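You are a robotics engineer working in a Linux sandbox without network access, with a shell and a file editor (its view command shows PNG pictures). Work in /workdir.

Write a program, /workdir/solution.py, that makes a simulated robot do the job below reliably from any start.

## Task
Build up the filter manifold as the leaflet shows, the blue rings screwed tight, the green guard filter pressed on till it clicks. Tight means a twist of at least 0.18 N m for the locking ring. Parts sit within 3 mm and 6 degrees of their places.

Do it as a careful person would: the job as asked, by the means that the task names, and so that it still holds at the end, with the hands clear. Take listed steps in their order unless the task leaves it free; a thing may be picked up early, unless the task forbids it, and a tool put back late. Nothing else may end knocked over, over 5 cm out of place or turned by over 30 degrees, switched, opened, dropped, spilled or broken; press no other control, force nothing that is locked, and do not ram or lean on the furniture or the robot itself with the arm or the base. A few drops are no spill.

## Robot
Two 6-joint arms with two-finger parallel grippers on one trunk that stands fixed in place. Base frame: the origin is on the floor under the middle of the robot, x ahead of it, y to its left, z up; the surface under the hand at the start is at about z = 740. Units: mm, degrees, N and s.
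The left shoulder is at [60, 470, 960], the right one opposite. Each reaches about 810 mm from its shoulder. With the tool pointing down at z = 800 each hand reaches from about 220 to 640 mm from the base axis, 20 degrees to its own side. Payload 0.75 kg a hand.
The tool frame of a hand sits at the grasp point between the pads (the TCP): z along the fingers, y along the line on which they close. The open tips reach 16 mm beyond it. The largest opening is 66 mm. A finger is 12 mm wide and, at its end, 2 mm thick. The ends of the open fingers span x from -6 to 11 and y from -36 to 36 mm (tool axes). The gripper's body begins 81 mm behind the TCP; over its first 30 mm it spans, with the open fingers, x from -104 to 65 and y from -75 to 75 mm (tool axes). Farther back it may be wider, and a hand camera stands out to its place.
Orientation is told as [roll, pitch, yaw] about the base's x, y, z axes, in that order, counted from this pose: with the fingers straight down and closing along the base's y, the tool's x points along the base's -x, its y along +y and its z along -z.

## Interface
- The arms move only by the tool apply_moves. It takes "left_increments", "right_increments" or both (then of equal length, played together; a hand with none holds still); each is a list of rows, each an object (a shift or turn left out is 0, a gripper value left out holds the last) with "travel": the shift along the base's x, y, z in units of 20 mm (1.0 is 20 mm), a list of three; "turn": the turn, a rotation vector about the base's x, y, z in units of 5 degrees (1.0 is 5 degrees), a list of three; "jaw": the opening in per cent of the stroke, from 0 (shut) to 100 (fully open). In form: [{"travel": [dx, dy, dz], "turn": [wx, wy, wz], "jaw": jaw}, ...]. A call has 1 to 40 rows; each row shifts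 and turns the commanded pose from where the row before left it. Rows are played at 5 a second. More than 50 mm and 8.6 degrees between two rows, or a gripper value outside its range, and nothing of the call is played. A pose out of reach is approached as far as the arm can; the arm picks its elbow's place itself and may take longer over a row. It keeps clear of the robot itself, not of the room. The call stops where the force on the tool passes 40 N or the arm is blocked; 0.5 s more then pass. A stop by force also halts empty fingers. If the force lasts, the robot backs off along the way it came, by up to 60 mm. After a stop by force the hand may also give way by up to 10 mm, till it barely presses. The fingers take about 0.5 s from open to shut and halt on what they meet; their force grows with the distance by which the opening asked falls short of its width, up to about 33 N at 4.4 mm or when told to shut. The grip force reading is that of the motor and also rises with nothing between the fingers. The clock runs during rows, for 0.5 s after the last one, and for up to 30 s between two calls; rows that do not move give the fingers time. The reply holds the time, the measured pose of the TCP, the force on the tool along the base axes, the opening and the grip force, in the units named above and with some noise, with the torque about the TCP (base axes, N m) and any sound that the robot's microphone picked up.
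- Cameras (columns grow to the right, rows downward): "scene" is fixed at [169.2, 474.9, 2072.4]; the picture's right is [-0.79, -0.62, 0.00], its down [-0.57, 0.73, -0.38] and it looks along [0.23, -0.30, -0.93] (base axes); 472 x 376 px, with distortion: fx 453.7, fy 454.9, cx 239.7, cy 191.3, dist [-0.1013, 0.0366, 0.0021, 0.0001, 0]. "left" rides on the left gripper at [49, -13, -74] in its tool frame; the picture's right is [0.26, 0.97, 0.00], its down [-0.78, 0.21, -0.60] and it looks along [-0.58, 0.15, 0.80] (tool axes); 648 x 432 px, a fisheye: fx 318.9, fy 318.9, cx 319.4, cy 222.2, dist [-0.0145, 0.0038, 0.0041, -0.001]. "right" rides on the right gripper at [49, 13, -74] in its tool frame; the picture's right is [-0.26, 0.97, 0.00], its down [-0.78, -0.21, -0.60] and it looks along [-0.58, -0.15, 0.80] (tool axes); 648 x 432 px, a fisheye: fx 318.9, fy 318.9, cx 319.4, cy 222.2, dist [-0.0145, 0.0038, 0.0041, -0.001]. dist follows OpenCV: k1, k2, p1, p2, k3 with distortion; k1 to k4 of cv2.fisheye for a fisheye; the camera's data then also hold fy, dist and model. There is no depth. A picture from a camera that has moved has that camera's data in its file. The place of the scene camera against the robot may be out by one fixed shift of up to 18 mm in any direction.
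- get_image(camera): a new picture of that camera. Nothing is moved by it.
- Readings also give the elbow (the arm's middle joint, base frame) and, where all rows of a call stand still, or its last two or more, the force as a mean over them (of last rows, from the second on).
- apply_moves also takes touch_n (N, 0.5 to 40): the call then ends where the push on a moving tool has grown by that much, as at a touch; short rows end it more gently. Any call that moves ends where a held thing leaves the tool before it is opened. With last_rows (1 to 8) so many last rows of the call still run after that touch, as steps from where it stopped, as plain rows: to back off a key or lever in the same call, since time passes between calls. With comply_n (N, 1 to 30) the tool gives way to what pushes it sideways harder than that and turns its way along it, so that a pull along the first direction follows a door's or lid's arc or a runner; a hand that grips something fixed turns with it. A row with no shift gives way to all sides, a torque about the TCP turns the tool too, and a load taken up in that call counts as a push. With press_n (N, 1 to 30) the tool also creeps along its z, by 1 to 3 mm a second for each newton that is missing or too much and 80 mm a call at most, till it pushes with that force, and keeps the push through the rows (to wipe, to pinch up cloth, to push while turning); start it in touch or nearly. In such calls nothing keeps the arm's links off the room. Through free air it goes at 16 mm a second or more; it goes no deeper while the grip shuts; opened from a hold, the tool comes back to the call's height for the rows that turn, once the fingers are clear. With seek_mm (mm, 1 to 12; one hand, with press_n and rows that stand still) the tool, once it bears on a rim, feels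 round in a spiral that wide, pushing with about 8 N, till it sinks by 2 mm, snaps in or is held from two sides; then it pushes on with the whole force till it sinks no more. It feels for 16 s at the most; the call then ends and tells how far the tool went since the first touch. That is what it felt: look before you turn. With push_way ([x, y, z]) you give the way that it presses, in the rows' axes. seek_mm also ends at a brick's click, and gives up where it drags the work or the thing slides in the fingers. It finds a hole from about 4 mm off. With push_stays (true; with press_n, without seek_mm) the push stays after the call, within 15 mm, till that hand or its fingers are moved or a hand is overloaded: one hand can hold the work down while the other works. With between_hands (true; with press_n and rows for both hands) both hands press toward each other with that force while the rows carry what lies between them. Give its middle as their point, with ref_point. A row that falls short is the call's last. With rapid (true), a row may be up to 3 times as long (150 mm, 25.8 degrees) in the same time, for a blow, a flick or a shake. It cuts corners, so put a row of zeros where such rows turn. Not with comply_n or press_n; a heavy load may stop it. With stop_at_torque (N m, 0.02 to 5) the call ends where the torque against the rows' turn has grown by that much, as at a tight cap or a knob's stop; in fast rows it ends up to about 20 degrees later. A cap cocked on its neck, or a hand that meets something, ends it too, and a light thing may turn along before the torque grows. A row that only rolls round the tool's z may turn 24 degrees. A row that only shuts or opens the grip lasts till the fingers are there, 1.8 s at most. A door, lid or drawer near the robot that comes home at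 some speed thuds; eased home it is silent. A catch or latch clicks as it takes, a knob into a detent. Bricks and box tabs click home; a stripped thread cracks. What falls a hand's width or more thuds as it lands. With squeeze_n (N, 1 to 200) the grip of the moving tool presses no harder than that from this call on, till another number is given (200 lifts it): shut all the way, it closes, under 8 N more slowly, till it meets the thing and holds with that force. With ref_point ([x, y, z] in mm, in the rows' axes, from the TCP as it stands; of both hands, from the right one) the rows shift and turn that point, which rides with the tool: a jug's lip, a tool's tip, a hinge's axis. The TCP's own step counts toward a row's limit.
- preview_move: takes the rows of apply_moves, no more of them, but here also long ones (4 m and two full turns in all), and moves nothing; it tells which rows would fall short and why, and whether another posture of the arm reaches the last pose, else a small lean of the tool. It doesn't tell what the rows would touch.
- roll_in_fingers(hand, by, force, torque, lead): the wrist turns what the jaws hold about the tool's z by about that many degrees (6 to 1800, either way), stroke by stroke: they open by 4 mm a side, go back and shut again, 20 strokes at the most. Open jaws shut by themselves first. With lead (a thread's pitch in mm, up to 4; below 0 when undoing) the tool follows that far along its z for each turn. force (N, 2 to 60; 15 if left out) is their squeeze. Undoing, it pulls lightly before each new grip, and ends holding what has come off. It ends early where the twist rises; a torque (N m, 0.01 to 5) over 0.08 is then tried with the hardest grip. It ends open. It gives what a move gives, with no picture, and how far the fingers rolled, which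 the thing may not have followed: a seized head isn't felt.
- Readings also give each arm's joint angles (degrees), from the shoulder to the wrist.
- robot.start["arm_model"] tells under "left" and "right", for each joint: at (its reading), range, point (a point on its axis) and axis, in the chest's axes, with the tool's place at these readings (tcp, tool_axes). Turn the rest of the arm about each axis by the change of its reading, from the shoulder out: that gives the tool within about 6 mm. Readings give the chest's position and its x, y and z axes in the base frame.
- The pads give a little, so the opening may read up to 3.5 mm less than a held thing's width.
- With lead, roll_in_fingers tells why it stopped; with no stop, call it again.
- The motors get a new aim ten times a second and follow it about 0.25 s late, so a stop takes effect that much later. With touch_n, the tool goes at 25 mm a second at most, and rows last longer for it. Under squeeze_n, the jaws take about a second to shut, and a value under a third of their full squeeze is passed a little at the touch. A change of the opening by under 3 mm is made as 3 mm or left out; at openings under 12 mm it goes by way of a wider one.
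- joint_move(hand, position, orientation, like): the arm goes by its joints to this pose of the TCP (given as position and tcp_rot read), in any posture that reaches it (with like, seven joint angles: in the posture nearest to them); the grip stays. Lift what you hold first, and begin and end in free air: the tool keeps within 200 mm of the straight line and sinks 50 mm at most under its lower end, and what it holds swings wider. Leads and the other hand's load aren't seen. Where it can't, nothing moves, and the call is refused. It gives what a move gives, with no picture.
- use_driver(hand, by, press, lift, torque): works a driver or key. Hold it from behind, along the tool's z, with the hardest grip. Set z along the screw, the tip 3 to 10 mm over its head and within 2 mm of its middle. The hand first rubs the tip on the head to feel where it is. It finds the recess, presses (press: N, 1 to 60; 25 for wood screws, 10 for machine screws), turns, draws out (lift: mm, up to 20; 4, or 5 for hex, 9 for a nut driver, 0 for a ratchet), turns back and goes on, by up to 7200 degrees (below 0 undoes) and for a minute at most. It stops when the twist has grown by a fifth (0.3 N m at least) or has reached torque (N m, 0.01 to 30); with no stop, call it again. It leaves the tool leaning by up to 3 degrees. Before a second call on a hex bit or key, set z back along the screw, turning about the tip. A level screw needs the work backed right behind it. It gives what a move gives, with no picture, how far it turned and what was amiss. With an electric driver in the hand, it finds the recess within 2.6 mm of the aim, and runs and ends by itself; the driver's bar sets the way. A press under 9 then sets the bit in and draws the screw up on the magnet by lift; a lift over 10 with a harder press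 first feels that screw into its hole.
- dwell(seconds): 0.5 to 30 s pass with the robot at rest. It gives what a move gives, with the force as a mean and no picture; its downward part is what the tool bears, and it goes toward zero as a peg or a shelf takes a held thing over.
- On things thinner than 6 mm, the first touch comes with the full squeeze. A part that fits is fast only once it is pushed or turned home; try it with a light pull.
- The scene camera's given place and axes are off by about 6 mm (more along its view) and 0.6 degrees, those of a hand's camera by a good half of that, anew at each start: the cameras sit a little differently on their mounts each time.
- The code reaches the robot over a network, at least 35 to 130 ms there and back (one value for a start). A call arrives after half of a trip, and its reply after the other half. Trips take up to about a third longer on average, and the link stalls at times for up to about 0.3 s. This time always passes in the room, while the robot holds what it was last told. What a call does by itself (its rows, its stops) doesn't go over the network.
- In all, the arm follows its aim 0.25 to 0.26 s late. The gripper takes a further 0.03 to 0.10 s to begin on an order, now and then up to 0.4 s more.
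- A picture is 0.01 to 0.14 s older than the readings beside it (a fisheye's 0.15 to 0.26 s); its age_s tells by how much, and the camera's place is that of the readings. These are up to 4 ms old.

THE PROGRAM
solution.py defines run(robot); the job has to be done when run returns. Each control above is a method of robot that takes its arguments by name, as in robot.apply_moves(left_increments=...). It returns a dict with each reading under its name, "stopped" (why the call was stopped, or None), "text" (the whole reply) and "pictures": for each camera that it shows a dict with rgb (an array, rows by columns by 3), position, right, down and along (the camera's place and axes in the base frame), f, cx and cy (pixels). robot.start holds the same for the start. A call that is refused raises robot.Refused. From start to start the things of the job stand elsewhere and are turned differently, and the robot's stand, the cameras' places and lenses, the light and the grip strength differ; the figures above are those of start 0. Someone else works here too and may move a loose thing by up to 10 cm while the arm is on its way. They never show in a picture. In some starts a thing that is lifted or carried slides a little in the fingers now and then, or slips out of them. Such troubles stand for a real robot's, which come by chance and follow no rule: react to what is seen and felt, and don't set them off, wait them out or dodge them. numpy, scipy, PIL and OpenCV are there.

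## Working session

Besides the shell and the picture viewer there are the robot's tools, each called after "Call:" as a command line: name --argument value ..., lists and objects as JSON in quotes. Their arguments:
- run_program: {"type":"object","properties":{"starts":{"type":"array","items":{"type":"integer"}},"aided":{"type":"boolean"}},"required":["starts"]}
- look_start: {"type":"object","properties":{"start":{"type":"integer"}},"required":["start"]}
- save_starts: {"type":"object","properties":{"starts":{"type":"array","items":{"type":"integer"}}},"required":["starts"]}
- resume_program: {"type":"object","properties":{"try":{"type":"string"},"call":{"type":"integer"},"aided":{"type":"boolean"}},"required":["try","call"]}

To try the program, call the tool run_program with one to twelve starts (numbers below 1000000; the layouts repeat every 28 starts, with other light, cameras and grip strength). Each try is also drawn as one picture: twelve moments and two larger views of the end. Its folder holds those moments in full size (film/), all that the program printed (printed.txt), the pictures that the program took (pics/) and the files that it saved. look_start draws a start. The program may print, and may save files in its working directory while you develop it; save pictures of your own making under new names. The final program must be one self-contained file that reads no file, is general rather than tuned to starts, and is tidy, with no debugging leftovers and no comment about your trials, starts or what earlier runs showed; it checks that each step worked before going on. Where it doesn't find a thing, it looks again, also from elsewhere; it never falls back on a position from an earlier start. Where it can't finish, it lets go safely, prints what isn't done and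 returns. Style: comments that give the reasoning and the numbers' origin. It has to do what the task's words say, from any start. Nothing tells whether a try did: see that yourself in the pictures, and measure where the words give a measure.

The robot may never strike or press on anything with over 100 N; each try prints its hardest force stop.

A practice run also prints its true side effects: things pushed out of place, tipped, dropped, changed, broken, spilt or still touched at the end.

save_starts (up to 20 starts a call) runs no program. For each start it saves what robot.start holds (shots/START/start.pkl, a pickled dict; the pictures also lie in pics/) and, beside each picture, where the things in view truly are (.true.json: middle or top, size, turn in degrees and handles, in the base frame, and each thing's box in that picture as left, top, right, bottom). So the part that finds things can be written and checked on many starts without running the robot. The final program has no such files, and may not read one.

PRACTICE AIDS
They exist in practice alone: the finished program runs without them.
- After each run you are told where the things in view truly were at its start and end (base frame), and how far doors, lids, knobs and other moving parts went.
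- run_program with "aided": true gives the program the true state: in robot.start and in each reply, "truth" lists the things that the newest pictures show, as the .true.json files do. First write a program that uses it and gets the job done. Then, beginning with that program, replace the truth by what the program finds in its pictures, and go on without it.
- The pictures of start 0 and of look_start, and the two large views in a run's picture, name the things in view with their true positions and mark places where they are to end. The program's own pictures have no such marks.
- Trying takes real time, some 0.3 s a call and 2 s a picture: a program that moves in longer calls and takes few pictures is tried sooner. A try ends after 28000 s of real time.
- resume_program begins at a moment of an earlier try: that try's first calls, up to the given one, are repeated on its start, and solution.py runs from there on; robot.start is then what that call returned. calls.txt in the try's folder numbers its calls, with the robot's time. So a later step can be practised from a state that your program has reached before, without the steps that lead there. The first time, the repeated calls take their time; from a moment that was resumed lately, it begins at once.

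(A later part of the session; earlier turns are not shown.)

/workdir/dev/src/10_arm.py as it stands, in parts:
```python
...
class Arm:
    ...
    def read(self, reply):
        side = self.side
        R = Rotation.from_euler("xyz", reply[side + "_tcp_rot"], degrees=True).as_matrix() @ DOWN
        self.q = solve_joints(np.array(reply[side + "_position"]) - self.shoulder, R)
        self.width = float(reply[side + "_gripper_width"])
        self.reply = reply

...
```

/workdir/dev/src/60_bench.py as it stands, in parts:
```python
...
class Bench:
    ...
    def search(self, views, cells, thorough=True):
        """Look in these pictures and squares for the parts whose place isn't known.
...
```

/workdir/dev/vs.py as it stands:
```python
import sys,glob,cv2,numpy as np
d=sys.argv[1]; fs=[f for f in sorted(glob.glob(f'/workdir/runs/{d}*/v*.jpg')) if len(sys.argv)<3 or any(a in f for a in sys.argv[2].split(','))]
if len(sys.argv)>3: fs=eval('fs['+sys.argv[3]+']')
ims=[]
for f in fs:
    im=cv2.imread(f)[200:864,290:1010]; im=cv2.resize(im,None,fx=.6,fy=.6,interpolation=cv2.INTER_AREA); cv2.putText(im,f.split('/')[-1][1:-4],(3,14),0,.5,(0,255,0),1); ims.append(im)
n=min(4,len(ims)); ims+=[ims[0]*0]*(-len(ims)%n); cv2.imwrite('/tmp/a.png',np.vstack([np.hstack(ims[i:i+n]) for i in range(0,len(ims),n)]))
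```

Call:
run_program --starts '[33,36,39,40,47,30]'

```text
start 33: the program ran to its end; ended at 3298 s after 1641 calls; force stops 0; side effects: none; picture: runs/042_start33/film.png
truly, at the start (base frame, mm): rubber bung middle [670.0, 346.0, 754.0], turned 16.0 degrees; filter head middle [454.0, 46.0, 773.0], turned -10.0 degrees; frit disc middle [264.0, 165.0, 757.0], turned -90.0 degrees; filter funnel middle [307.0, 79.0, 771.0], turned -46.0 degrees; funnel lid middle [275.0, -112.0, 752.0], turned 7.0 degrees; rubber bung middle [445.0, 140.0, 754.0], turned -158.0 degrees; filter head middle [343.0, 253.0, 773.0], turned 93.0 degrees; frit disc middle [263.0, 81.0, 755.0], turned -88.0 degrees; filter funnel middle [335.0, -192.0, 771.0], turned -109.0 degrees; funnel lid middle [328.0, -282.0, 752.0], turned 148.0 degrees; rubber bung middle [334.0, 547.0, 754.0], turned 177.0 degrees; filter head middle [565.0, 194.0, 773.0], turned 43.0 degrees; frit disc middle [264.0, 25.0, 757.0], turned -90.0 degrees; filter funnel middle [513.0, -65.0, 771.0], turned 117.0 degrees; funnel lid middle [526.0, -177.0, 752.0], turned 100.0 degrees; locking ring middle [313.0, 405.0, 748.0], turned 46.0 degrees
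truly, at the end (base frame, mm): rubber bung middle [389.0, 196.0, 800.0], turned 30.0 degrees; filter head middle [389.0, 195.0, 817.0], turned 92.0 degrees; frit disc middle [264.0, 165.0, 757.0], turned -90.0 degrees; filter funnel middle [389.0, 95.0, 881.0], turned -96.0 degrees; funnel lid middle [388.0, 196.0, 916.0], turned 67.0 degrees; rubber bung middle [388.0, 95.0, 800.0], turned 150.0 degrees; filter head middle [388.0, 95.0, 817.0], turned 80.0 degrees; filter funnel middle [390.0, -6.0, 881.0], turned -115.0 degrees; funnel lid middle [389.0, 95.0, 916.0], turned -87.0 degrees; rubber bung middle [389.0, -6.0, 800.0], turned 61.0 degrees; filter head middle [389.0, -6.0, 817.0], turned 4.0 degrees; filter funnel middle [389.0, 195.0, 881.0], turned -16.0 degrees; funnel lid middle [389.0, -6.0, 916.0], turned 130.0 degrees; locking ring middle [389.0, -6.0, 850.0], turned -91.0 degrees; locking ring middle [388.0, 95.0, 850.0], turned -172.0 degrees; locking ring middle [389.0, 195.0, 850.0], turned 20.0 degrees
 2
 sight bung [-0.6  0.6 -0.1] deg 0.0 0.65 21
PLACED unit [-0.   0.2  0.2] deg 0.5 0.71 134 2
 sight unit [ 2.2 -0.2 -0.6] deg 0.2 0.75 291
PLACED lid [-0.4  0.4 -0.5] deg 1.3 0.60 204 2
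== DONE check_stack call 1635 t 3278.2 cpu 126
 sight nipple [0. 0. 0.] deg 0.0 0.00 0
PLACED guard [-0.2 -0.4  0.5] deg 0.9 0.76 259 2
== DONE check_stack call 1640 t 3291.2 cpu 126
                                                                                                                                                                                                                                                                                                                                                                                                                                                                                                                                                                                                                                                                                                                                                                                                                                                                                                                                                                                                                                                                                                                                                                                                                                                                                                                                                                                                                                                                                                                                                                                                                                                                                                                                                                                                                                                                                                                                                                                                                                                                                                                                                                                    
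END [4, 4, 4, 2] 22 3297.5

start 36: the program ran to its end; ended at 1581 s after 1022 calls; force stops 0; side effects: none; picture: runs/042_start36/film.png
truly, at the start (base frame, mm): rubber bung middle [443.0, 118.0, 754.0], turned 135.0 degrees; filter head middle [650.0, 291.0, 773.0], turned 32.0 degrees; frit disc middle [264.0, 165.0, 757.0], turned -90.0 degrees; filter funnel middle [452.0, -289.0, 771.0], turned -91.0 degrees; funnel lid middle [330.0, -142.0, 752.0], turned 168.0 degrees; rubber bung middle [641.0, 342.0, 754.0], turned 31.0 degrees; filter head middle [413.0, 334.0, 773.0], turned -127.0 degrees; frit disc middle [264.0, 95.0, 757.0], turned -90.0 degrees; filter funnel middle [359.0, -258.0, 771.0], turned 20.0 degrees; funnel lid middle [261.0, -61.0, 752.0], turned 35.0 degrees; rubber bung middle [469.0, 16.0, 754.0], turned -139.0 degrees; filter head middle [541.0, 4.0, 773.0], turned 162.0 degrees; frit disc middle [265.0, 25.0, 757.0], turned -90.0 degrees; filter funnel middle [489.0, -173.0, 771.0], turned -157.0 degrees; funnel lid middle [275.0, -327.0, 752.0], turned 113.0 degrees; locking ring middle [285.0, 375.0, 748.0], turned 56.0 degrees
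truly, at the end (base frame, mm): rubber bung middle [351.0, 123.0, 759.0], turned 44.0 degrees; filter head middle [389.0, -6.0, 817.0], turned -178.0 degrees; frit disc middle [269.0, 268.0, 743.0], turned 145.0 degrees; filter funnel middle [304.0, 199.0, 773.0], turned -177.0 degrees; funnel lid middle [330.0, -142.0, 752.0], turned 168.0 degrees; rubber bung middle [389.0, -6.0, 800.0], turned 16.0 degrees; filter head middle [338.0, 143.0, 764.0], turned 86.0 degrees; frit disc middle [389.0, 195.0, 850.0], turned 167.0 degrees; filter funnel middle [389.0, 195.0, 881.0], turned 55.0 degrees; funnel lid middle [261.0, -61.0, 752.0], turned 35.0 degrees; rubber bung middle [388.0, 195.0, 800.0], turned -90.0 degrees; filter head middle [388.0, 195.0, 817.0], turned -114.0 degrees; filter funnel middle [389.0, -6.0, 881.0], turned 170.0 degrees; funnel lid middle [275.0, -327.0, 752.0], turned 113.0 degrees; locking ring middle [319.0, 174.0, 770.0], turned 171.0 degrees; locking ring middle [389.0, -6.0, 850.0], turned 67.0 degrees
5.94
hover [-0.  -0.  -0.1] deg 0.4 0.21
(-0.1 -1.6 13.8|-0)(0.2 -0.8 4.0|-0)(0.3 0.9 1.5|-3)(0.3 0.9 1.2|-0) stroke [-3.4 12.2  0.7] 0.00trying again: the fingers missed the ring
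STROKES left slant 5 45.00 16.72
hover [-0.2 -0.1  0.1] deg 0.6 0.15
(0.5 -1.8 13.5|0)(0.8 -0.4 5.7|-0)(-1.1 -0.4 0.1|-4) stroke [-6.1 11.7  0.6] 0.00trying again: the fingers missed the ring
                                                                                                                                                                                                                                                                                                                                                                                                                                                                                                                                                                                                                                                                                                                                                                                                                                                                                                                                                                                                                                                                                                                                                                                                                                                                                                                                                                                                                                                                                                                                                                                                                                                                                                                                                                                                                                                                                                                                                                                                                                                                                                                                                                                    
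END [3, 6, 3, 2] 18 1581.2

start 39: the program ran to its end; ended at 3756 s after 1898 calls; force stops 0; side effects: none; picture: runs/042_start39/film.png
truly, at the start (base frame, mm): rubber bung middle [384.0, 104.0, 754.0], turned -71.0 degrees; filter head middle [411.0, 424.0, 773.0], turned -4.0 degrees; frit disc middle [314.0, 112.0, 757.0], turned -92.0 degrees; filter funnel middle [341.0, -106.0, 771.0], turned -9.0 degrees; funnel lid middle [497.0, 0.0, 752.0], turned 17.0 degrees; rubber bung middle [321.0, 301.0, 754.0], turned 40.0 degrees; filter head middle [626.0, 334.0, 773.0], turned 151.0 degrees; frit disc middle [314.0, 45.0, 757.0], turned -90.0 degrees; filter funnel middle [589.0, -311.0, 771.0], turned 98.0 degrees; funnel lid middle [368.0, -250.0, 752.0], turned -113.0 degrees; rubber bung middle [591.0, -31.0, 754.0], turned 85.0 degrees; filter head middle [508.0, 106.0, 765.0], turned -87.0 degrees; frit disc middle [314.0, -24.0, 757.0], turned -92.0 degrees; filter funnel middle [403.0, 20.0, 771.0], turned 124.0 degrees; funnel lid middle [553.0, -155.0, 752.0], turned 177.0 degrees; locking ring middle [523.0, 315.0, 748.0], turned 47.0 degrees
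truly, at the end (base frame, mm): rubber bung middle [439.0, 46.0, 800.0], turned 145.0 degrees; frit disc middle [438.0, 46.0, 850.0], turned 153.0 degrees; filter funnel middle [439.0, 146.0, 881.0], turned -132.0 degrees; funnel lid middle [291.0, -175.0, 752.0], turned 178.0 degrees; rubber bung middle [439.0, 145.0, 800.0], turned 40.0 degrees; filter head middle [439.0, 46.0, 817.0], turned -3.0 degrees; frit disc middle [439.0, -54.0, 850.0], turned -115.0 degrees; filter funnel middle [440.0, -53.0, 881.0], turned 123.0 degrees; funnel lid middle [368.0, -250.0, 752.0], turned -113.0 degrees; rubber bung middle [438.0, -54.0, 800.0], turned 120.0 degrees; filter head middle [439.0, -54.0, 817.0], turned -30.0 degrees; frit disc middle [439.0, 146.0, 850.0], turned -161.0 degrees; filter funnel middle [439.0, 47.0, 881.0], turned 53.0 degrees; funnel lid middle [553.0, -155.0, 752.0], turned 177.0 degrees; locking ring middle [439.0, 46.0, 850.0], turned -109.0 degrees; locking ring middle [439.0, 146.0, 850.0], turned 150.0 degrees
-0.5 1.5|-3) stroke [0.4 0.5 1.9] 58.10 [-0.2  1.9  1.1] [-6.4  7.5 11.5] [-0.38 -0.36 0.09]
 stroke [-0.7  1.3 -2.7] 57.50 [ 1.3  3.6 -3. ] [-4.5  6.8  9.2] [-0.45 -0.70 0.09]
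 stroke [-1.2 -1.2 -4.4] 57.00 [-0.1  5.8 -4.6] [-5.1  7.   9.5] [-0.31 -0.59 0.09]
GONE -0.81 0.72 0.59 [441.9  44.1 843.1] [438.9  38.7 845.7]
trying again: the ring did not take on its thread
                                                                                                                                                                                                                                                                                                                                                                                                                                                                                                                                                                                                                                                                                                                                                                                                                                                                                                                                                                                                                                                                                                                                                                                                                                                                                                                                                                                                                                                                                                                                                                                                                                                                                                                                                                                                                                                                                                                                                                                                                                                                                                                                                                                    
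END [5, 6, 3, 2] 16 3756.1

start 40: the program ran to its end; ended at 2772 s after 1534 calls; force stops 0; side effects: none; picture: runs/042_start40/film.png
truly, at the start (base frame, mm): rubber bung middle [534.0, 287.0, 754.0], turned -64.0 degrees; filter head middle [522.0, 367.0, 773.0], turned 13.0 degrees; frit disc middle [364.0, 165.0, 757.0], turned -90.0 degrees; filter funnel middle [594.0, -69.0, 771.0], turned 178.0 degrees; funnel lid middle [495.0, -178.0, 752.0], turned 9.0 degrees; rubber bung middle [447.0, 321.0, 754.0], turned 146.0 degrees; filter head middle [672.0, 264.0, 759.0], turned 79.0 degrees; frit disc middle [364.0, 95.0, 757.0], turned -90.0 degrees; filter funnel middle [542.0, 132.0, 771.0], turned -118.0 degrees; funnel lid middle [375.0, -98.0, 752.0], turned -139.0 degrees; rubber bung middle [355.0, 313.0, 754.0], turned 56.0 degrees; filter head middle [603.0, 365.0, 773.0], turned 169.0 degrees; frit disc middle [364.0, 25.0, 757.0], turned -90.0 degrees; filter funnel middle [657.0, -140.0, 771.0], turned 178.0 degrees; funnel lid middle [498.0, -270.0, 752.0], turned -161.0 degrees; locking ring middle [379.0, 535.0, 748.0], turned -158.0 degrees
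truly, at the end (base frame, mm): rubber bung middle [488.0, -5.0, 800.0], turned -69.0 degrees; filter head middle [489.0, 195.0, 817.0], turned 81.0 degrees; filter funnel middle [488.0, 95.0, 881.0], turned -174.0 degrees; funnel lid middle [488.0, -6.0, 916.0], turned 8.0 degrees; rubber bung middle [489.0, 195.0, 800.0], turned 62.0 degrees; filter head middle [488.0, -5.0, 817.0], turned -20.0 degrees; filter funnel middle [490.0, 195.0, 881.0], turned -51.0 degrees; funnel lid middle [489.0, 195.0, 916.0], turned -109.0 degrees; rubber bung middle [489.0, 94.0, 800.0], turned -94.0 degrees; filter head middle [489.0, 94.0, 817.0], turned -129.0 degrees; filter funnel middle [488.0, -6.0, 881.0], turned 130.0 degrees; funnel lid middle [489.0, 95.0, 916.0], turned 144.0 degrees; locking ring middle [489.0, 94.0, 850.0], turned 154.0 degrees; locking ring middle [489.0, 195.0, 850.0], turned 8.0 degrees; locking ring middle [488.0, -5.0, 850.0], turned -11.0 degrees; guard filter middle [489.0, -65.0, 811.0], turned -124.0 degrees
2
 sight bung [0.1 0.1 0. ] deg 0.0 0.58 12
PLACED unit [-0.5  0.1  1.8] deg 0.8 0.72 254 2
 sight unit [0.1 1.2 0.9] deg 0.2 0.69 302
PLACED lid [-0.   0.4 -0.3] deg 0.7 0.69 288 2
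== DONE check_stack call 1528 t 2754.0 cpu 135
 sight nipple [-0.  -0.7  1.5] deg 0.0 0.49 19
PLACED guard [-0.5 -1.3  1.3] deg 0.5 0.74 251 2
== DONE check_stack call 1533 t 2766.8 cpu 136
                                                                                                                                                                                                                                                                                                                                                                                                                                                                                                                                                                                                                                                                                                                                                                                                                                                                                                                                                                                                                                                                                                                                                                                                                                                                                                                                                                                                                                                                                                                                                                                                                                                                                                                                                                                                                                                                                                                                                                                                                                                                                                                                                                                    
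END [4, 4, 4, 2] 22 2772.2

start 47: the program crashed; ended at 1724 s after 1055 calls; force stops 0; side effects: none; picture: runs/042_start47/film.png
truly, at the start (base frame, mm): rubber bung middle [339.0, 432.0, 754.0], turned -23.0 degrees; filter head middle [630.0, 64.0, 759.0], turned -177.0 degrees; frit disc middle [314.0, 115.0, 757.0], turned -90.0 degrees; filter funnel middle [475.0, -5.0, 771.0], turned 149.0 degrees; funnel lid middle [462.0, -192.0, 752.0], turned -95.0 degrees; rubber bung middle [425.0, 348.0, 754.0], turned -166.0 degrees; filter head middle [518.0, -93.0, 773.0], turned 6.0 degrees; frit disc middle [314.0, 45.0, 757.0], turned -90.0 degrees; filter funnel middle [665.0, -246.0, 771.0], turned 159.0 degrees; funnel lid middle [292.0, -222.0, 752.0], turned -141.0 degrees; rubber bung middle [480.0, 112.0, 754.0], turned -26.0 degrees; filter head middle [486.0, 262.0, 773.0], turned 177.0 degrees; frit disc middle [314.0, -25.0, 757.0], turned -90.0 degrees; filter funnel middle [379.0, -161.0, 771.0], turned 129.0 degrees; funnel lid middle [312.0, -337.0, 752.0], turned -25.0 degrees; locking ring middle [562.0, 399.0, 748.0], turned -172.0 degrees
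truly, at the end (base frame, mm): rubber bung middle [439.0, 46.0, 800.0], turned -113.0 degrees; filter head middle [438.0, 46.0, 817.0], turned 88.0 degrees; filter funnel middle [439.0, -57.0, 881.0], turned 44.0 degrees; funnel lid middle [438.0, 45.0, 916.0], turned -105.0 degrees; rubber bung middle [439.0, 145.0, 800.0], turned 167.0 degrees; filter head middle [439.0, -56.0, 817.0], turned -82.0 degrees; filter funnel middle [438.0, 45.0, 881.0], turned 151.0 degrees; funnel lid middle [439.0, -57.0, 916.0], turned -145.0 degrees; rubber bung middle [438.0, -56.0, 800.0], turned -150.0 degrees; filter head middle [439.0, 145.0, 817.0], turned 137.0 degrees; filter funnel middle [440.0, 145.0, 881.0], turned 77.0 degrees; funnel lid middle [440.0, 145.0, 916.0], turned 30.0 degrees; locking ring middle [439.0, 145.0, 850.0], turned 127.0 degrees; locking ring middle [439.0, -56.0, 850.0], turned 117.0 degrees; locking ring middle [438.0, 46.0, 850.0], turned -25.0 degrees; guard filter middle [439.0, -115.0, 811.0], turned -47.0 degrees
h lid call 997 t 1635.6 cpu 125
PLAN lid right [ 313.5 -337.   752.4] slant -7 cost 12.1 level 1 [ 310.  -120.   752.5] [0. 0. 1.]
hover [-0.1  0.5 -0.1] deg 0.6 0.85
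(0.6 -0.5 12.8|-1)(-0.9 0.2 3.0|-1)(-0.8 0.2 0.3|-1)shut [-1.1  0.3  0.3] 12.20
inspect [-1.2  0.8 -0.2] deg 0.4 0.79 w 12.20
inspect [-1.1  0.9 -0. ] deg 0.4 0.83 w 12.20
(1.3 -0.8 19.9|-0)(0.2 -0.8 14.5|0)(0.4 -0.9 10.2|-0)(-0.7 -0.7 5.3|-1)(-0.3 -0.6 2.9|9)(1.9 -0.7 2.9|3)left [2.1 1.3 0.1] 0.84
== DONE fetch lid call 1018 t 1666.4 cpu 128
PLAN lid left [ 312.  -118.8  752.6] slant 22 cost 3.5 [435.1 147.9 740.5]
hover [0.  1.2 0.1] deg 0.7 0.78
(-5.9 -0.3 7.8|1)(-0.0 -0.4 3.5|0)(0.4 -0.0 1.7|0)(0.9 0.6 1.8|0)(0.5 0.7 1.6|-5)(0.1 0.7 1.3|-3)shut [-0.1  0.6  1.7] 12.20
inspect [ 0.3 -0.   1.7] deg 1.1 0.66 w 12.20
inspect [ 0.2 -0.5  1.2] deg 0.5 0.66 w 12.20
 sight unit [-0.2 -1.8  0.4] deg 1.2 0.48 119
(0.6 -0.4 15.2|-0)(-0.8 -0.2 3.7|-0)(-0.7 -0.8 2.6|-0)(-1.0 -1.3 0.3|-1)(-0.5 -0.7 0.4|0)(-0.2 -0.4 0.9|0) >(-0.2 -0.4 8.4|0)(0.1 -0.0 4.3|-0)(-0.1 0.0 -0.4|0) >(-0.2 0.2 4.1|0)(0.8 0.6 1.2|1)(1.0 0.6 1.1|2) >end [ 2.1  0.2 -0.3] {'None'}
 sight unit [0.7 0.  0.2] deg 1.2 0.64 131
PLACED lid [ 0.3 -0.7  0.3] deg 2.0 0.64 162 1
== DONE fetch lid call 1047 t 1709.5 cpu 130
 sight cup [0. 0. 0.] deg 0.0 0.00 0
PLACED bung [ 1.2 -1.   0.7] deg 4.9 0.58 23 2
 sight bung [ 0.6 -0.2  0.1] deg 0.0 0.36 20
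PLACED unit [0.6 0.  1.9] deg 0.2 0.73 199 2
 sight unit [-0.2  0.5  0.5] deg 0.2 0.68 259
PLACED lid [ 0.2 -1.1 -0.3] deg 1.4 0.65 168 2
== DONE check_stack call 1051 t 1716.5 cpu 131
 sight cup [-0.2 -0.5 -0.4] deg 0.0 0.49 27
PLACED bung [0. 0. 0.] deg 0.0 0.00 0 2
Traceback (most recent call last):
  File "solution.py", line 2337, in run
    try: work(B); B.rest()
         ~~~~^^^
  File "solution.py", line 2251, in work
    step[0](bench, *step[1:])
    ~~~~~~~^^^^^^^^^^^^^^^^^^
  File "solution.py", line 1842, in check_stack
    if misfit(bench, stack[:level], trial, views) > 1 and trial.seen > 60 * len(views):
       ~~~~~~^^^^^^^^^^^^^^^^^^^^^^^^^^^^^^^^^^^^
  File "solution.py", line 1790, in misfit
    lean / (3.5 if thing.kind == "frit" else 5), 0.38 / thing.score)
                                                 ~~~~~^~~~~~~~~~~~~
ZeroDivisionError: float division by zero

start 30: the program ran to its end; ended at 2081 s after 1307 calls; force stops 0; side effects: none; picture: runs/042_start30/film.png
truly, at the start (base frame, mm): rubber bung middle [543.0, 212.0, 754.0], turned -162.0 degrees; filter head middle [661.0, 467.0, 773.0], turned 88.0 degrees; frit disc middle [364.0, 115.0, 757.0], turned -90.0 degrees; filter funnel middle [610.0, -181.0, 771.0], turned 4.0 degrees; funnel lid middle [495.0, -180.0, 752.0], turned -66.0 degrees; rubber bung middle [369.0, 488.0, 754.0], turned 178.0 degrees; filter head middle [520.0, 323.0, 773.0], turned 71.0 degrees; frit disc middle [364.0, 45.0, 757.0], turned -90.0 degrees; filter funnel middle [400.0, -170.0, 771.0], turned -1.0 degrees; funnel lid middle [466.0, -308.0, 752.0], turned 166.0 degrees; rubber bung middle [415.0, 308.0, 754.0], turned -26.0 degrees; filter head middle [571.0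, 52.0, 773.0], turned 74.0 degrees; frit disc middle [364.0, -25.0, 757.0], turned -90.0 degrees; filter funnel middle [584.0, -30.0, 771.0], turned 107.0 degrees; funnel lid middle [366.0, -312.0, 752.0], turned 59.0 degrees; locking ring middle [713.0, 353.0, 748.0], turned -94.0 degrees
truly, at the end (base frame, mm): rubber bung middle [489.0, 45.0, 800.0], turned 136.0 degrees; filter head middle [489.0, 46.0, 817.0], turned -20.0 degrees; filter funnel middle [489.0, -55.0, 881.0], turned 138.0 degrees; funnel lid middle [489.0, -55.0, 916.0], turned -76.0 degrees; rubber bung middle [489.0, -56.0, 800.0], turned -39.0 degrees; filter head middle [488.0, 145.0, 817.0], turned 42.0 degrees; filter funnel middle [489.0, 145.0, 881.0], turned -29.0 degrees; funnel lid middle [489.0, 46.0, 916.0], turned 107.0 degrees; rubber bung middle [489.0, 145.0, 800.0], turned -45.0 degrees; filter head middle [489.0, -55.0, 817.0], turned -155.0 degrees; filter funnel middle [489.0, 46.0, 881.0], turned 109.0 degrees; funnel lid middle [489.0, 146.0, 916.0], turned 108.0 degrees; locking ring middle [489.0, -55.0, 850.0], turned 46.0 degrees; locking ring middle [489.0, 46.0, 850.0], turned 74.0 degrees; locking ring middle [488.0, 145.0, 850.0], turned -115.0 degrees; guard filter middle [489.0, -115.0, 811.0], turned 71.0 degrees
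 2
 sight bung [-0.2  0.1 -0.1] deg 0.0 0.59 20
PLACED unit [-0.5  0.1  0.9] deg 0.8 0.68 143 2
 sight unit [ 1.2 -0.7 -0.2] deg 0.8 0.68 225
PLACED lid [ 0.7 -0.6 -0.6] deg 1.4 0.72 310 2
== DONE check_stack call 1301 t 2061.3 cpu 123
 sight nipple [0. 0. 0.] deg 0.0 0.00 0
PLACED guard [-0.2 -0.1  0.2] deg 0.8 0.74 246 2
== DONE check_stack call 1306 t 2074.9 cpu 123
                                                                                                                                                                                                                                                                                                                                                                                                                                                                                                                                                                                                                                                                                                                                                                                                                                                                                                                                                                                                                                                                                                                                                                                                                                                                                                                                                                                                                                                                                                                                                                                                                                                                                                                                                                                                                                                                                                                                                                                                                                                                                                            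                                                                        
END [4, 4, 4, 2] 22 2080.5
```

```bash
cd /workdir; cat > dev/sm.py <<'E'
import sys,glob,re
for d in sorted(glob.glob(f'/workdir/runs/{sys.argv[1]}*')):
    out=[]; t0=0
    for l in open(d+'/printed.txt'):
        if m:=re.search(r'== DONE (\w+) ?(\w*) call (\d+) t (\S+)',l):
            t=float(m[4]); out.append('%s:%.0f'%((m[2] if m[1]=='fetch' else m[1])[:4],t-t0)+('@'+m[3] if out and out[-1][0]=='<' or m[1]=='survey' else '')); t0=t
        elif m:=re.search(r'trying again: (.*)',l): out.append('<'+m[1].replace('the ','')[:42]+'>')
        elif m:=re.search(r'^GONE (\S+)',l): out.append('g'+m[1][:-1])
        elif m:=re.search(r'^(HUNT.*|hunted .*\w.*|END.*|\w*Error.*)',l): out.append(m[1].replace("'",''))
    print(d[-7:],*out); print()
E
python3 dev/sm.py 042
```

```text
start30 surv:100@51 make:49 make:47 guar:42 bung:58 bung:46 bung:57 head:35 head:34 head:44 frit:33 frit:38 frit:36 funn:36 funn:42 funn:43 <ring did not go home> <ring did not go home> <ring did not go home> carr:83@563 ring:39 g3.8 run_:100 tigh:75 ring:41 g4.1 run_:204 tigh:93 <ring did not go home> <ring did not go home> <ring did not go home> carr:98@975 ring:43 g2.3 g1.9 g2.0 g2.7 run_:313 tigh:67 lid:34 lid:37 lid:29 lid:42 chec:6 chec:7 chec:8 chec:14 END [4, 4, 4, 2] 22 2080.5

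start33 surv:96@51 guar:63 bung:55 bung:47 bung:52 head:32 <head did not go home> carr:42@265 head:31 frit:30 <frit is not where it was> chec:13@319 frit:39 funn:36 funn:40 funn:35 ring:38 g4.0 run_:107 tigh:75 <ring did not go home> carr:52@593 g0.6 g0.5 g0.5 g0.3 <ring did not take on its thread> g0.8 g1.3 g1.8 g2.1 <ring did not take on its thread> g2.0 g2.0 g2.0 g2.0 <ring did not take on its thread> g1.4 g1.4 g1.1 g1.3 <ring did not take on its thread> g1.9 g1.7 g1.4 g1.9 <ring did not take on its thread> g1.6 g1.5 g1.6 g1.2 <ring did not take on its thread> g1.5 g1.3 g1.5 g1.9 <ring did not take on its thread> g2.0 g3.0 run_:1947 tigh:68 ring:41 g3.5 run_:105 tigh:77 lid:41 lid:44 lid:44 chec:6 chec:8 chec:13 chec:13 END [4, 4, 4, 2] 22 3297.5

start36 surv:97@51 guar:73 bung:50 bung:49 bung:44 head:30 head:48 head:43 head:54 head:44 frit:35 frit:27 frit:44 funn:35 funn:36 funn:36 funn:40 ring:36 g3.4 run_:96 tigh:113 ring:35 g4.4 run_:113 tigh:77 ring:40 <fingers missed ring> <fingers missed ring> <fingers missed ring> <fingers missed ring> <fingers missed ring> <fingers missed ring> <fingers missed ring> <fingers missed ring> <fingers missed ring> <fingers missed ring> <fingers missed ring> <fingers missed ring> <fingers missed ring> <fingers missed ring> END [3, 6, 3, 2] 18 1581.2

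start39 surv:99@51 make:64 <guard did not go home> carr:50@111 bung:50 bung:44 bung:49 head:35 head:43 head:48 head:38 frit:28 frit:28 frit:41 funn:37 funn:40 <no clear way for right arm> carr:48@500 ring:42 g3.8 run_:95 tigh:103 ring:36 <out of left arm's reach> <out of left arm's reach> g1.6 <out of left arm's reach> g-0.6 g0.6 g0.3 g-0.3 <ring did not take on its thread> g1.1 g1.7 g1.2 g2.1 <ring did not take on its thread> g0.7 <out of left arm's reach> <out of left arm's reach> g-5.5 g-6.4 g-5.7 g-1.2 <ring did not take on its thread> g-0.0 g-1.0 g-1.8 g-0.5 <ring did not take on its thread> <out of left arm's reach> <out of left arm's reach> <out of left arm's reach> g-2.0 <out of left arm's reach> g-3.8 g-2.5 g-0.4 g-0.8 <ring did not take on its thread> END [5, 6, 3, 2] 16 3756.1

start40 surv:99@51 make:53 guar:42 bung:45 bung:49 bung:52 head:31 head:30 head:41 head:36 frit:33 frit:32 frit:32 funn:34 funn:51 funn:46 ring:48 g0.7 g0.3 g0.5 g1.0 <ring did not take on its thread> g1.0 g2.1 g2.9 run_:459 tigh:68 ring:38 <out of left arm's reach> <out of left arm's reach> <fingers missed ring> g1.8 g1.1 g0.5 g-0.0 <ring did not take on its thread> g0.7 g0.8 g1.7 g2.5 <ring did not take on its thread> g6.8 run_:949 tigh:69 <ring did not go home> <ring did not go home> carr:74@1338 g4.4 run_:128 tigh:72 lid:35 lid:40 lid:41 chec:7 chec:8 chec:14 chec:13 END [4, 4, 4, 2] 22 2772.2

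start47 surv:98@51 make:55 guar:44 bung:52 bung:45 bung:39 bung:51 head:37 head:36 head:52 head:36 frit:28 frit:38 frit:33 funn:39 funn:39 funn:53 ring:39 g3.3 run_:96 tigh:83 ring:39 <out of left arm's reach> g2.9 run_:203 tigh:70 <no clear way for right arm> carr:63@830 g3.4 run_:99 tigh:72 <right arm was stopped: stopped in row 3 (r> <lid did not go home> <lid did not go home> carr:61@967 lid:38 lid:31 lid:43 chec:7 ZeroDivisionError: float division by zero
```

```bash
cd /workdir; cat > dev/pr.py <<'E'
import sys,re,glob
# pr.py run_start from_call to_call [maxlen] : the printed lines between DONE marks
L=open(glob.glob(f'/workdir/runs/{sys.argv[1]}*/printed.txt')[0]).read().split('\n'); a,b=int(sys.argv[2]),int(sys.argv[3]); w=int(sys.argv[4]) if len(sys.argv)>4 else 400; on=a==0
for l in L:
    m=re.search(r'== DONE.* call (\d+)',l)
    if on and l.strip(): print(l if len(l)<=w else l[:w//2]+' ... '+l[-w//2:])
    if m:
        on=int(m[1])>=a
        if int(m[1])>=b: break
E
grep "DONE" runs/042_start33/printed.txt | cut -d' ' -f3-6 | tr '\n' ';'; echo; python3 dev/pr.py 042_start33 430 700 330 | head -62
```

```text
survey  call 51;fetch guard call 84;fetch bung call 125;fetch bung call 159;fetch bung call 203;fetch head call 229;carry_on call 265 t;fetch head call 290;fetch frit call 313;check_stack call 319 t;fetch frit call 345;fetch funnel call 372;fetch funnel call 400;fetch funnel call 422;fetch ring call 451;run_down call 499 t;tighten call 552 t;carry_on call 593 t;run_down call 1363 t;tighten call 1406 t;fetch ring call 1434;run_down call 1472 t;tighten call 1525 t;fetch lid call 1560;fetch lid call 1590;fetch lid call 1622;check_stack call 1626 t;check_stack call 1630 t;check_stack call 1635 t;check_stack call 1640 t;
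STROKES left slant 1 90.00 6.72
hover [-0.4  0.6  0.2] deg 1.4 0.72
(-0.0 -0.3 12.9|-1)(-0.3 1.0 3.9|-1)(-1.6 1.2 -0.1|-3)(-1.4 1.3 0.8|-0)(-0.1 0.5 0.7|-1) stroke [-0.   0.5  1.1] 57.20 [0.4 0.3 0.8] [ 6.4 -5.6  6.8] [-0.05 -0.27 -0.02]
 stroke [-0.3  0.9 -1.1] 57.20 [ 0.6  1.7 -1.3] [ 9.  -9.   8.6] [0.11 -0.15 -0.01]
 stroke [-1.8  0.  -2.4] 57.20 [ 0.5  3.  -2.9] [ 4.4 -3.   6.3] [-0.08 -0.45 0.01]
 stroke [-1.7 -1.4 -2. ] 57.20 [ 0.1  2.2 -3. ] [ 2.6 -3.1  6.5] [0.03 -0.50 -0.01]
 stroke [-0.  -1.  -1.5] 57.20 [-0.3  1.  -2.2] [ 5.2 -4.1  7.7] [0.01 -0.41 -0.03]
 stroke [-0.  -0.7  0.3] 57.20 [ 0.4  0.6 -0.3] [ 5.1 -4.4  8.1] [0.04 -0.38 -0.04]
 stroke [-0.6 -0.6 -1.2] 57.20 [ 0.4  1.9 -1.5] [ 8.7 -8.9  8.1] [0.03 -0.12 0.02]
 stroke [-1.1 -1.1 -1.8] 57.20 [ 0.3  2.1 -2.3] [ 4.8 -3.6  6.5] [-0.02 -0.48 -0.01]
GONE 4.03 0.77 0.82 [392.8  95.1 843.2] [392.3  95.8 850.5]
== DONE run_down call 499 t 757.0 cpu 74
STROKES left slant 1 90.00 5.98
hover [-0.   0.4  0.5] deg 0.3 0.44
(1.4 -1.4 13.0|-1)(-0.3 -0.1 4.0|-0)(0.2 -0.3 0.9|-0)shut [ 0.2 -0.1  0.9] 57.20
inspect [ 1.6 -0.1  0.1] deg 0.7 0.52 w 57.20
LIFT 0.42 0.51
MEET 330.00 8 5.61 7.20 7.90
inspect [1.8 0.  0.2] deg 0.3 0.56 w 57.20
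holder sees [ 1.  -2.2  0.5] 0.63
holder sees [ 0.1 -0.3  0.4] 0.67
holder shut [-0.4 -0.7 -0.7] 48.60
[0.07 -0.00][0.06 -0.05][0.09 0.06][0.05 -0.05][0.06 -0.00][0.03 0.02][0.06 0.04][0.02 0.01][0.08 0.04][0.29 0.19][0.53 0.37]inspect [1.2 0.5 0.1] deg 0.7 0.52 w 57.20
inspect [ 1.3  0.1 -0.3] deg 0.5 0.50 w 57.20
 sight bung [0.2 0.9 0.1] deg 0.0 0.55 40
(-1.6 1.0 11.9|-2)(-1.8 1.2 3.3|-2)(-2.1 0.4 0.4|-2)(-1.0 0.4 0.2|-2)(-0.7 0.3 0.2|-3) >(-0.7 0.3 7.7|-3)(-0.1 0.7 2.9|2)(-0.1 0.9 0.7|-4)(0.4 0.6 -1.8|-1) >(0.4 0.6 24.7|-1)(-0.3 0.8 15.3|-2)(-1.3 0.7 5.1|-1)(-0.3 0.5 2.2|2)(-0.1 0.6 2.2|4) >end [-0.1  0.6  0.7] {'None'}
 sight bung [0. 0. 0.] deg 0.0 0.00 0
PLACED unit [-0.5 -0.2  0.6] deg 0.8 0.53 256 1
== DONE tighten call 552 t 832.0 cpu 77
PLAN ring left [588.9 504.9 748.5] slant 7 cost 1.8 [391.6 194.8 740.7]
hover [-0.5  0.8 -0.2] deg 0.6 0.75
(-1.4 -2.0 10.3|-0)(-0.5 -1.0 4.4|-0)(-0.5 -0.8 1.3|-1)shut [ 0.1 -0.7  1.7] 58.00
inspect [-0.1 -0.1  1.2] deg 0.5 0.62 w 58.00
inspect [-0.4  0.   1.3] deg 0.1 0.68 w 58.00
 sight head [ 0.6 -0.1  0.3] deg 1.4 0.53 80 sight frit [-0.5 -0.6 -0.2] deg 1.1 0.48 19 sight funnel [-0.4 -0.   0.2] deg 2.7 0.57 125
(-0.3 0.2 23.5|-1)(-0.7 -1.2 5.7|-0)(0.1 0.5 3.4|-0)(-0.6 0.5 0.8|-0)(-0.2 0.5 0.7|-0) >(-0.2 0.5 8.2|-0)(0.6 0.2 5.0|2)(2.3 -0.6 4.7|6)inspect [-0.3 -0.2  1. ] deg 2.2 0.68 w 58.00
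trying again: the ring did not go home
PLAN ring left [ 3.  -0.2 13.5] slant 7 cost 0.9 level 0 [391.6 194.8 740.7]
inspect [-0.7  0.1  1. ] deg 0.4 0.68 w 58.00
 sight head [ 0.  -0.1  0.1] deg 1.6 0.56 63 sight frit [0. 0. 0.] deg 1.1 0.00 0 sight funnel [ 0.2 -0.   0. ] deg 2.8 0.54 123
(-1.2 1.0 23.4|-0)(-1.1 -0.1 9.3|-0)(0.1 -0.3 4.1|-1)(-0.6 -0.3 0.5|-0) >(-0.6 -0.3 8.0|-0)(-0.2 -0.5 2.9|-1)(-0.1 -0.6 0.1|0) >(-0.7 0.6 49.4|0)(0.4 0.4 41.0|-0)(0.2 0.4 32.1|-1)(-0.3 -0.0 23.8|-1)(-0.5 -0.5 14.5|-0)(-1.0 -0.6 5.3|0)(-0.3 0.7 1.1|1)(-0.1 0.7 1.0|3) >end [ 0.1  0.7 -0.6] {'None'}
 sight head [-0.2 -0.   0.7] deg 1.9 0.48 23 sight frit [0. 0. 0.] deg 1.1 0.00 0 sight funnel [-0.8  0.2 -0.3] deg 3.4 0.35 115
PLACED ring [-0.9  0.1 -0.7] deg 1.8 0.70 133 1
== DONE carry_on call 593 t 884.0 cpu 80
STROKES left slant 8 120.00 5.48
hover [-0.2 -0.3 -0. ] deg 0.8 0.75
(-0.8 -0.8 13.2|0)(-0.9 -1.0 2.7|-1)(0.4 -0.2 0.6|-0) stroke [0.8 0.3 1.1] 57.20 [0.4 1.5 0.4] [-4.9  2.5 11.1] [-0.13 -0.54 0.10]
 stroke [-2.2  1.1 -2. ] 58.30 [ 0.5  2.8 -4.2] [-3.7  3.4  8.5] [-0.12 -0.58 -0.02]
 stroke [-2.2 -0.4 -4.2] 58.00 [ 1.4  4.2 -4.8] [-2.9  2.9  7.2] [-0.15 -0.61 0.02]
 stroke [-1.6 -0.4 -5.2] 57.20 [ 1.2  4.2 -5.4] [-2.   1.7  5.3] [-0.17 -0.68 0.02]
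 stroke [-2.  -0.5 -4.5] 57.60 [ 1.   5.2 -5.1] [-2.6  1.6  6.2] [-0.13 -0.67 0.00]
 stroke [-1.7 -0.1 -3.4] 58.00 [ 2.   4.2 -3.9] [-3.8  4.5  9.1] [-0.14 -0.58 0.07]
GONE 0.64 0.68 0.64 [392.5 195.4 843.1] [390.5 192.  846.9]
hover [-0.3 -0.2 -0. ] deg 0.1 0.71
(-2.0 -1.6 12.4|-0)(0.3 -0.3 3.8|-0)(0.6 0.2 1.7|-3)(-0.4 -0.1 -0.2|-0) stroke [0.1 0.5 0.3] 57.60 [0.3 3.4 0.3] [-5.1  4.  10.5] [-0.20 -0.55 0.21]
 stroke [-2.6 -0.1 -2.7] 57.20 [ 1.1  4.4 -2.9] [-5.7  5.2 11.3] [-0.05 -0.52 0.05]
 stroke [-3.1 -0.1 -2.9] 58.00 [ 0.9  4.5 -3. ] [-4.   3.9  9.8] [-0.02 -0.57 0.08]
GONE 0.55 0.67 0.61 [393.  195.9 842.9] [390.7 192.8 846.6]
hover [-0.  0.  0.] deg 0.9 0.72
(-0.2 -1.4 13.3|-1)(-0.1 -0.5 2.9|-0)(0.2 0.3 1.2|-2) stroke [0.4 1.5 1.5] 58.00 [0.7 2.  1.6] [-6.4  3.4 14. ] [-0.07 -0.50 0.09]
 stroke [-1.9  0.7 -2.5] 57.20 [ 1.7  3.3 -3.1] [-4.2  4.5 11.9] [-0.04 -0.56 0.04]
 stroke [-2.7  0.4 -4.1] 58.00 [ 0.5  4.3 -5. ] [-4.4  3.8  7. ] [-0.04 -0.59 0.06]Traceback (most recent call last):
  File "/workdir/dev/pr.py", line 6, in <module>
    if on and l.strip(): print(l if len(l)<=w else l[:w//2]+' ... '+l[-w//2:])
                         ~~~~~^^^^^^^^^^^^^^^^^^^^^^^^^^^^^^^^^^^^^^^^^^^^^^^^
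BrokenPipeError: [Errno 32] Broken pipe
```

```bash
cd /workdir; python3 dev/vs.py 042_start33 run_down 0:8
```

```text
(no output)
```

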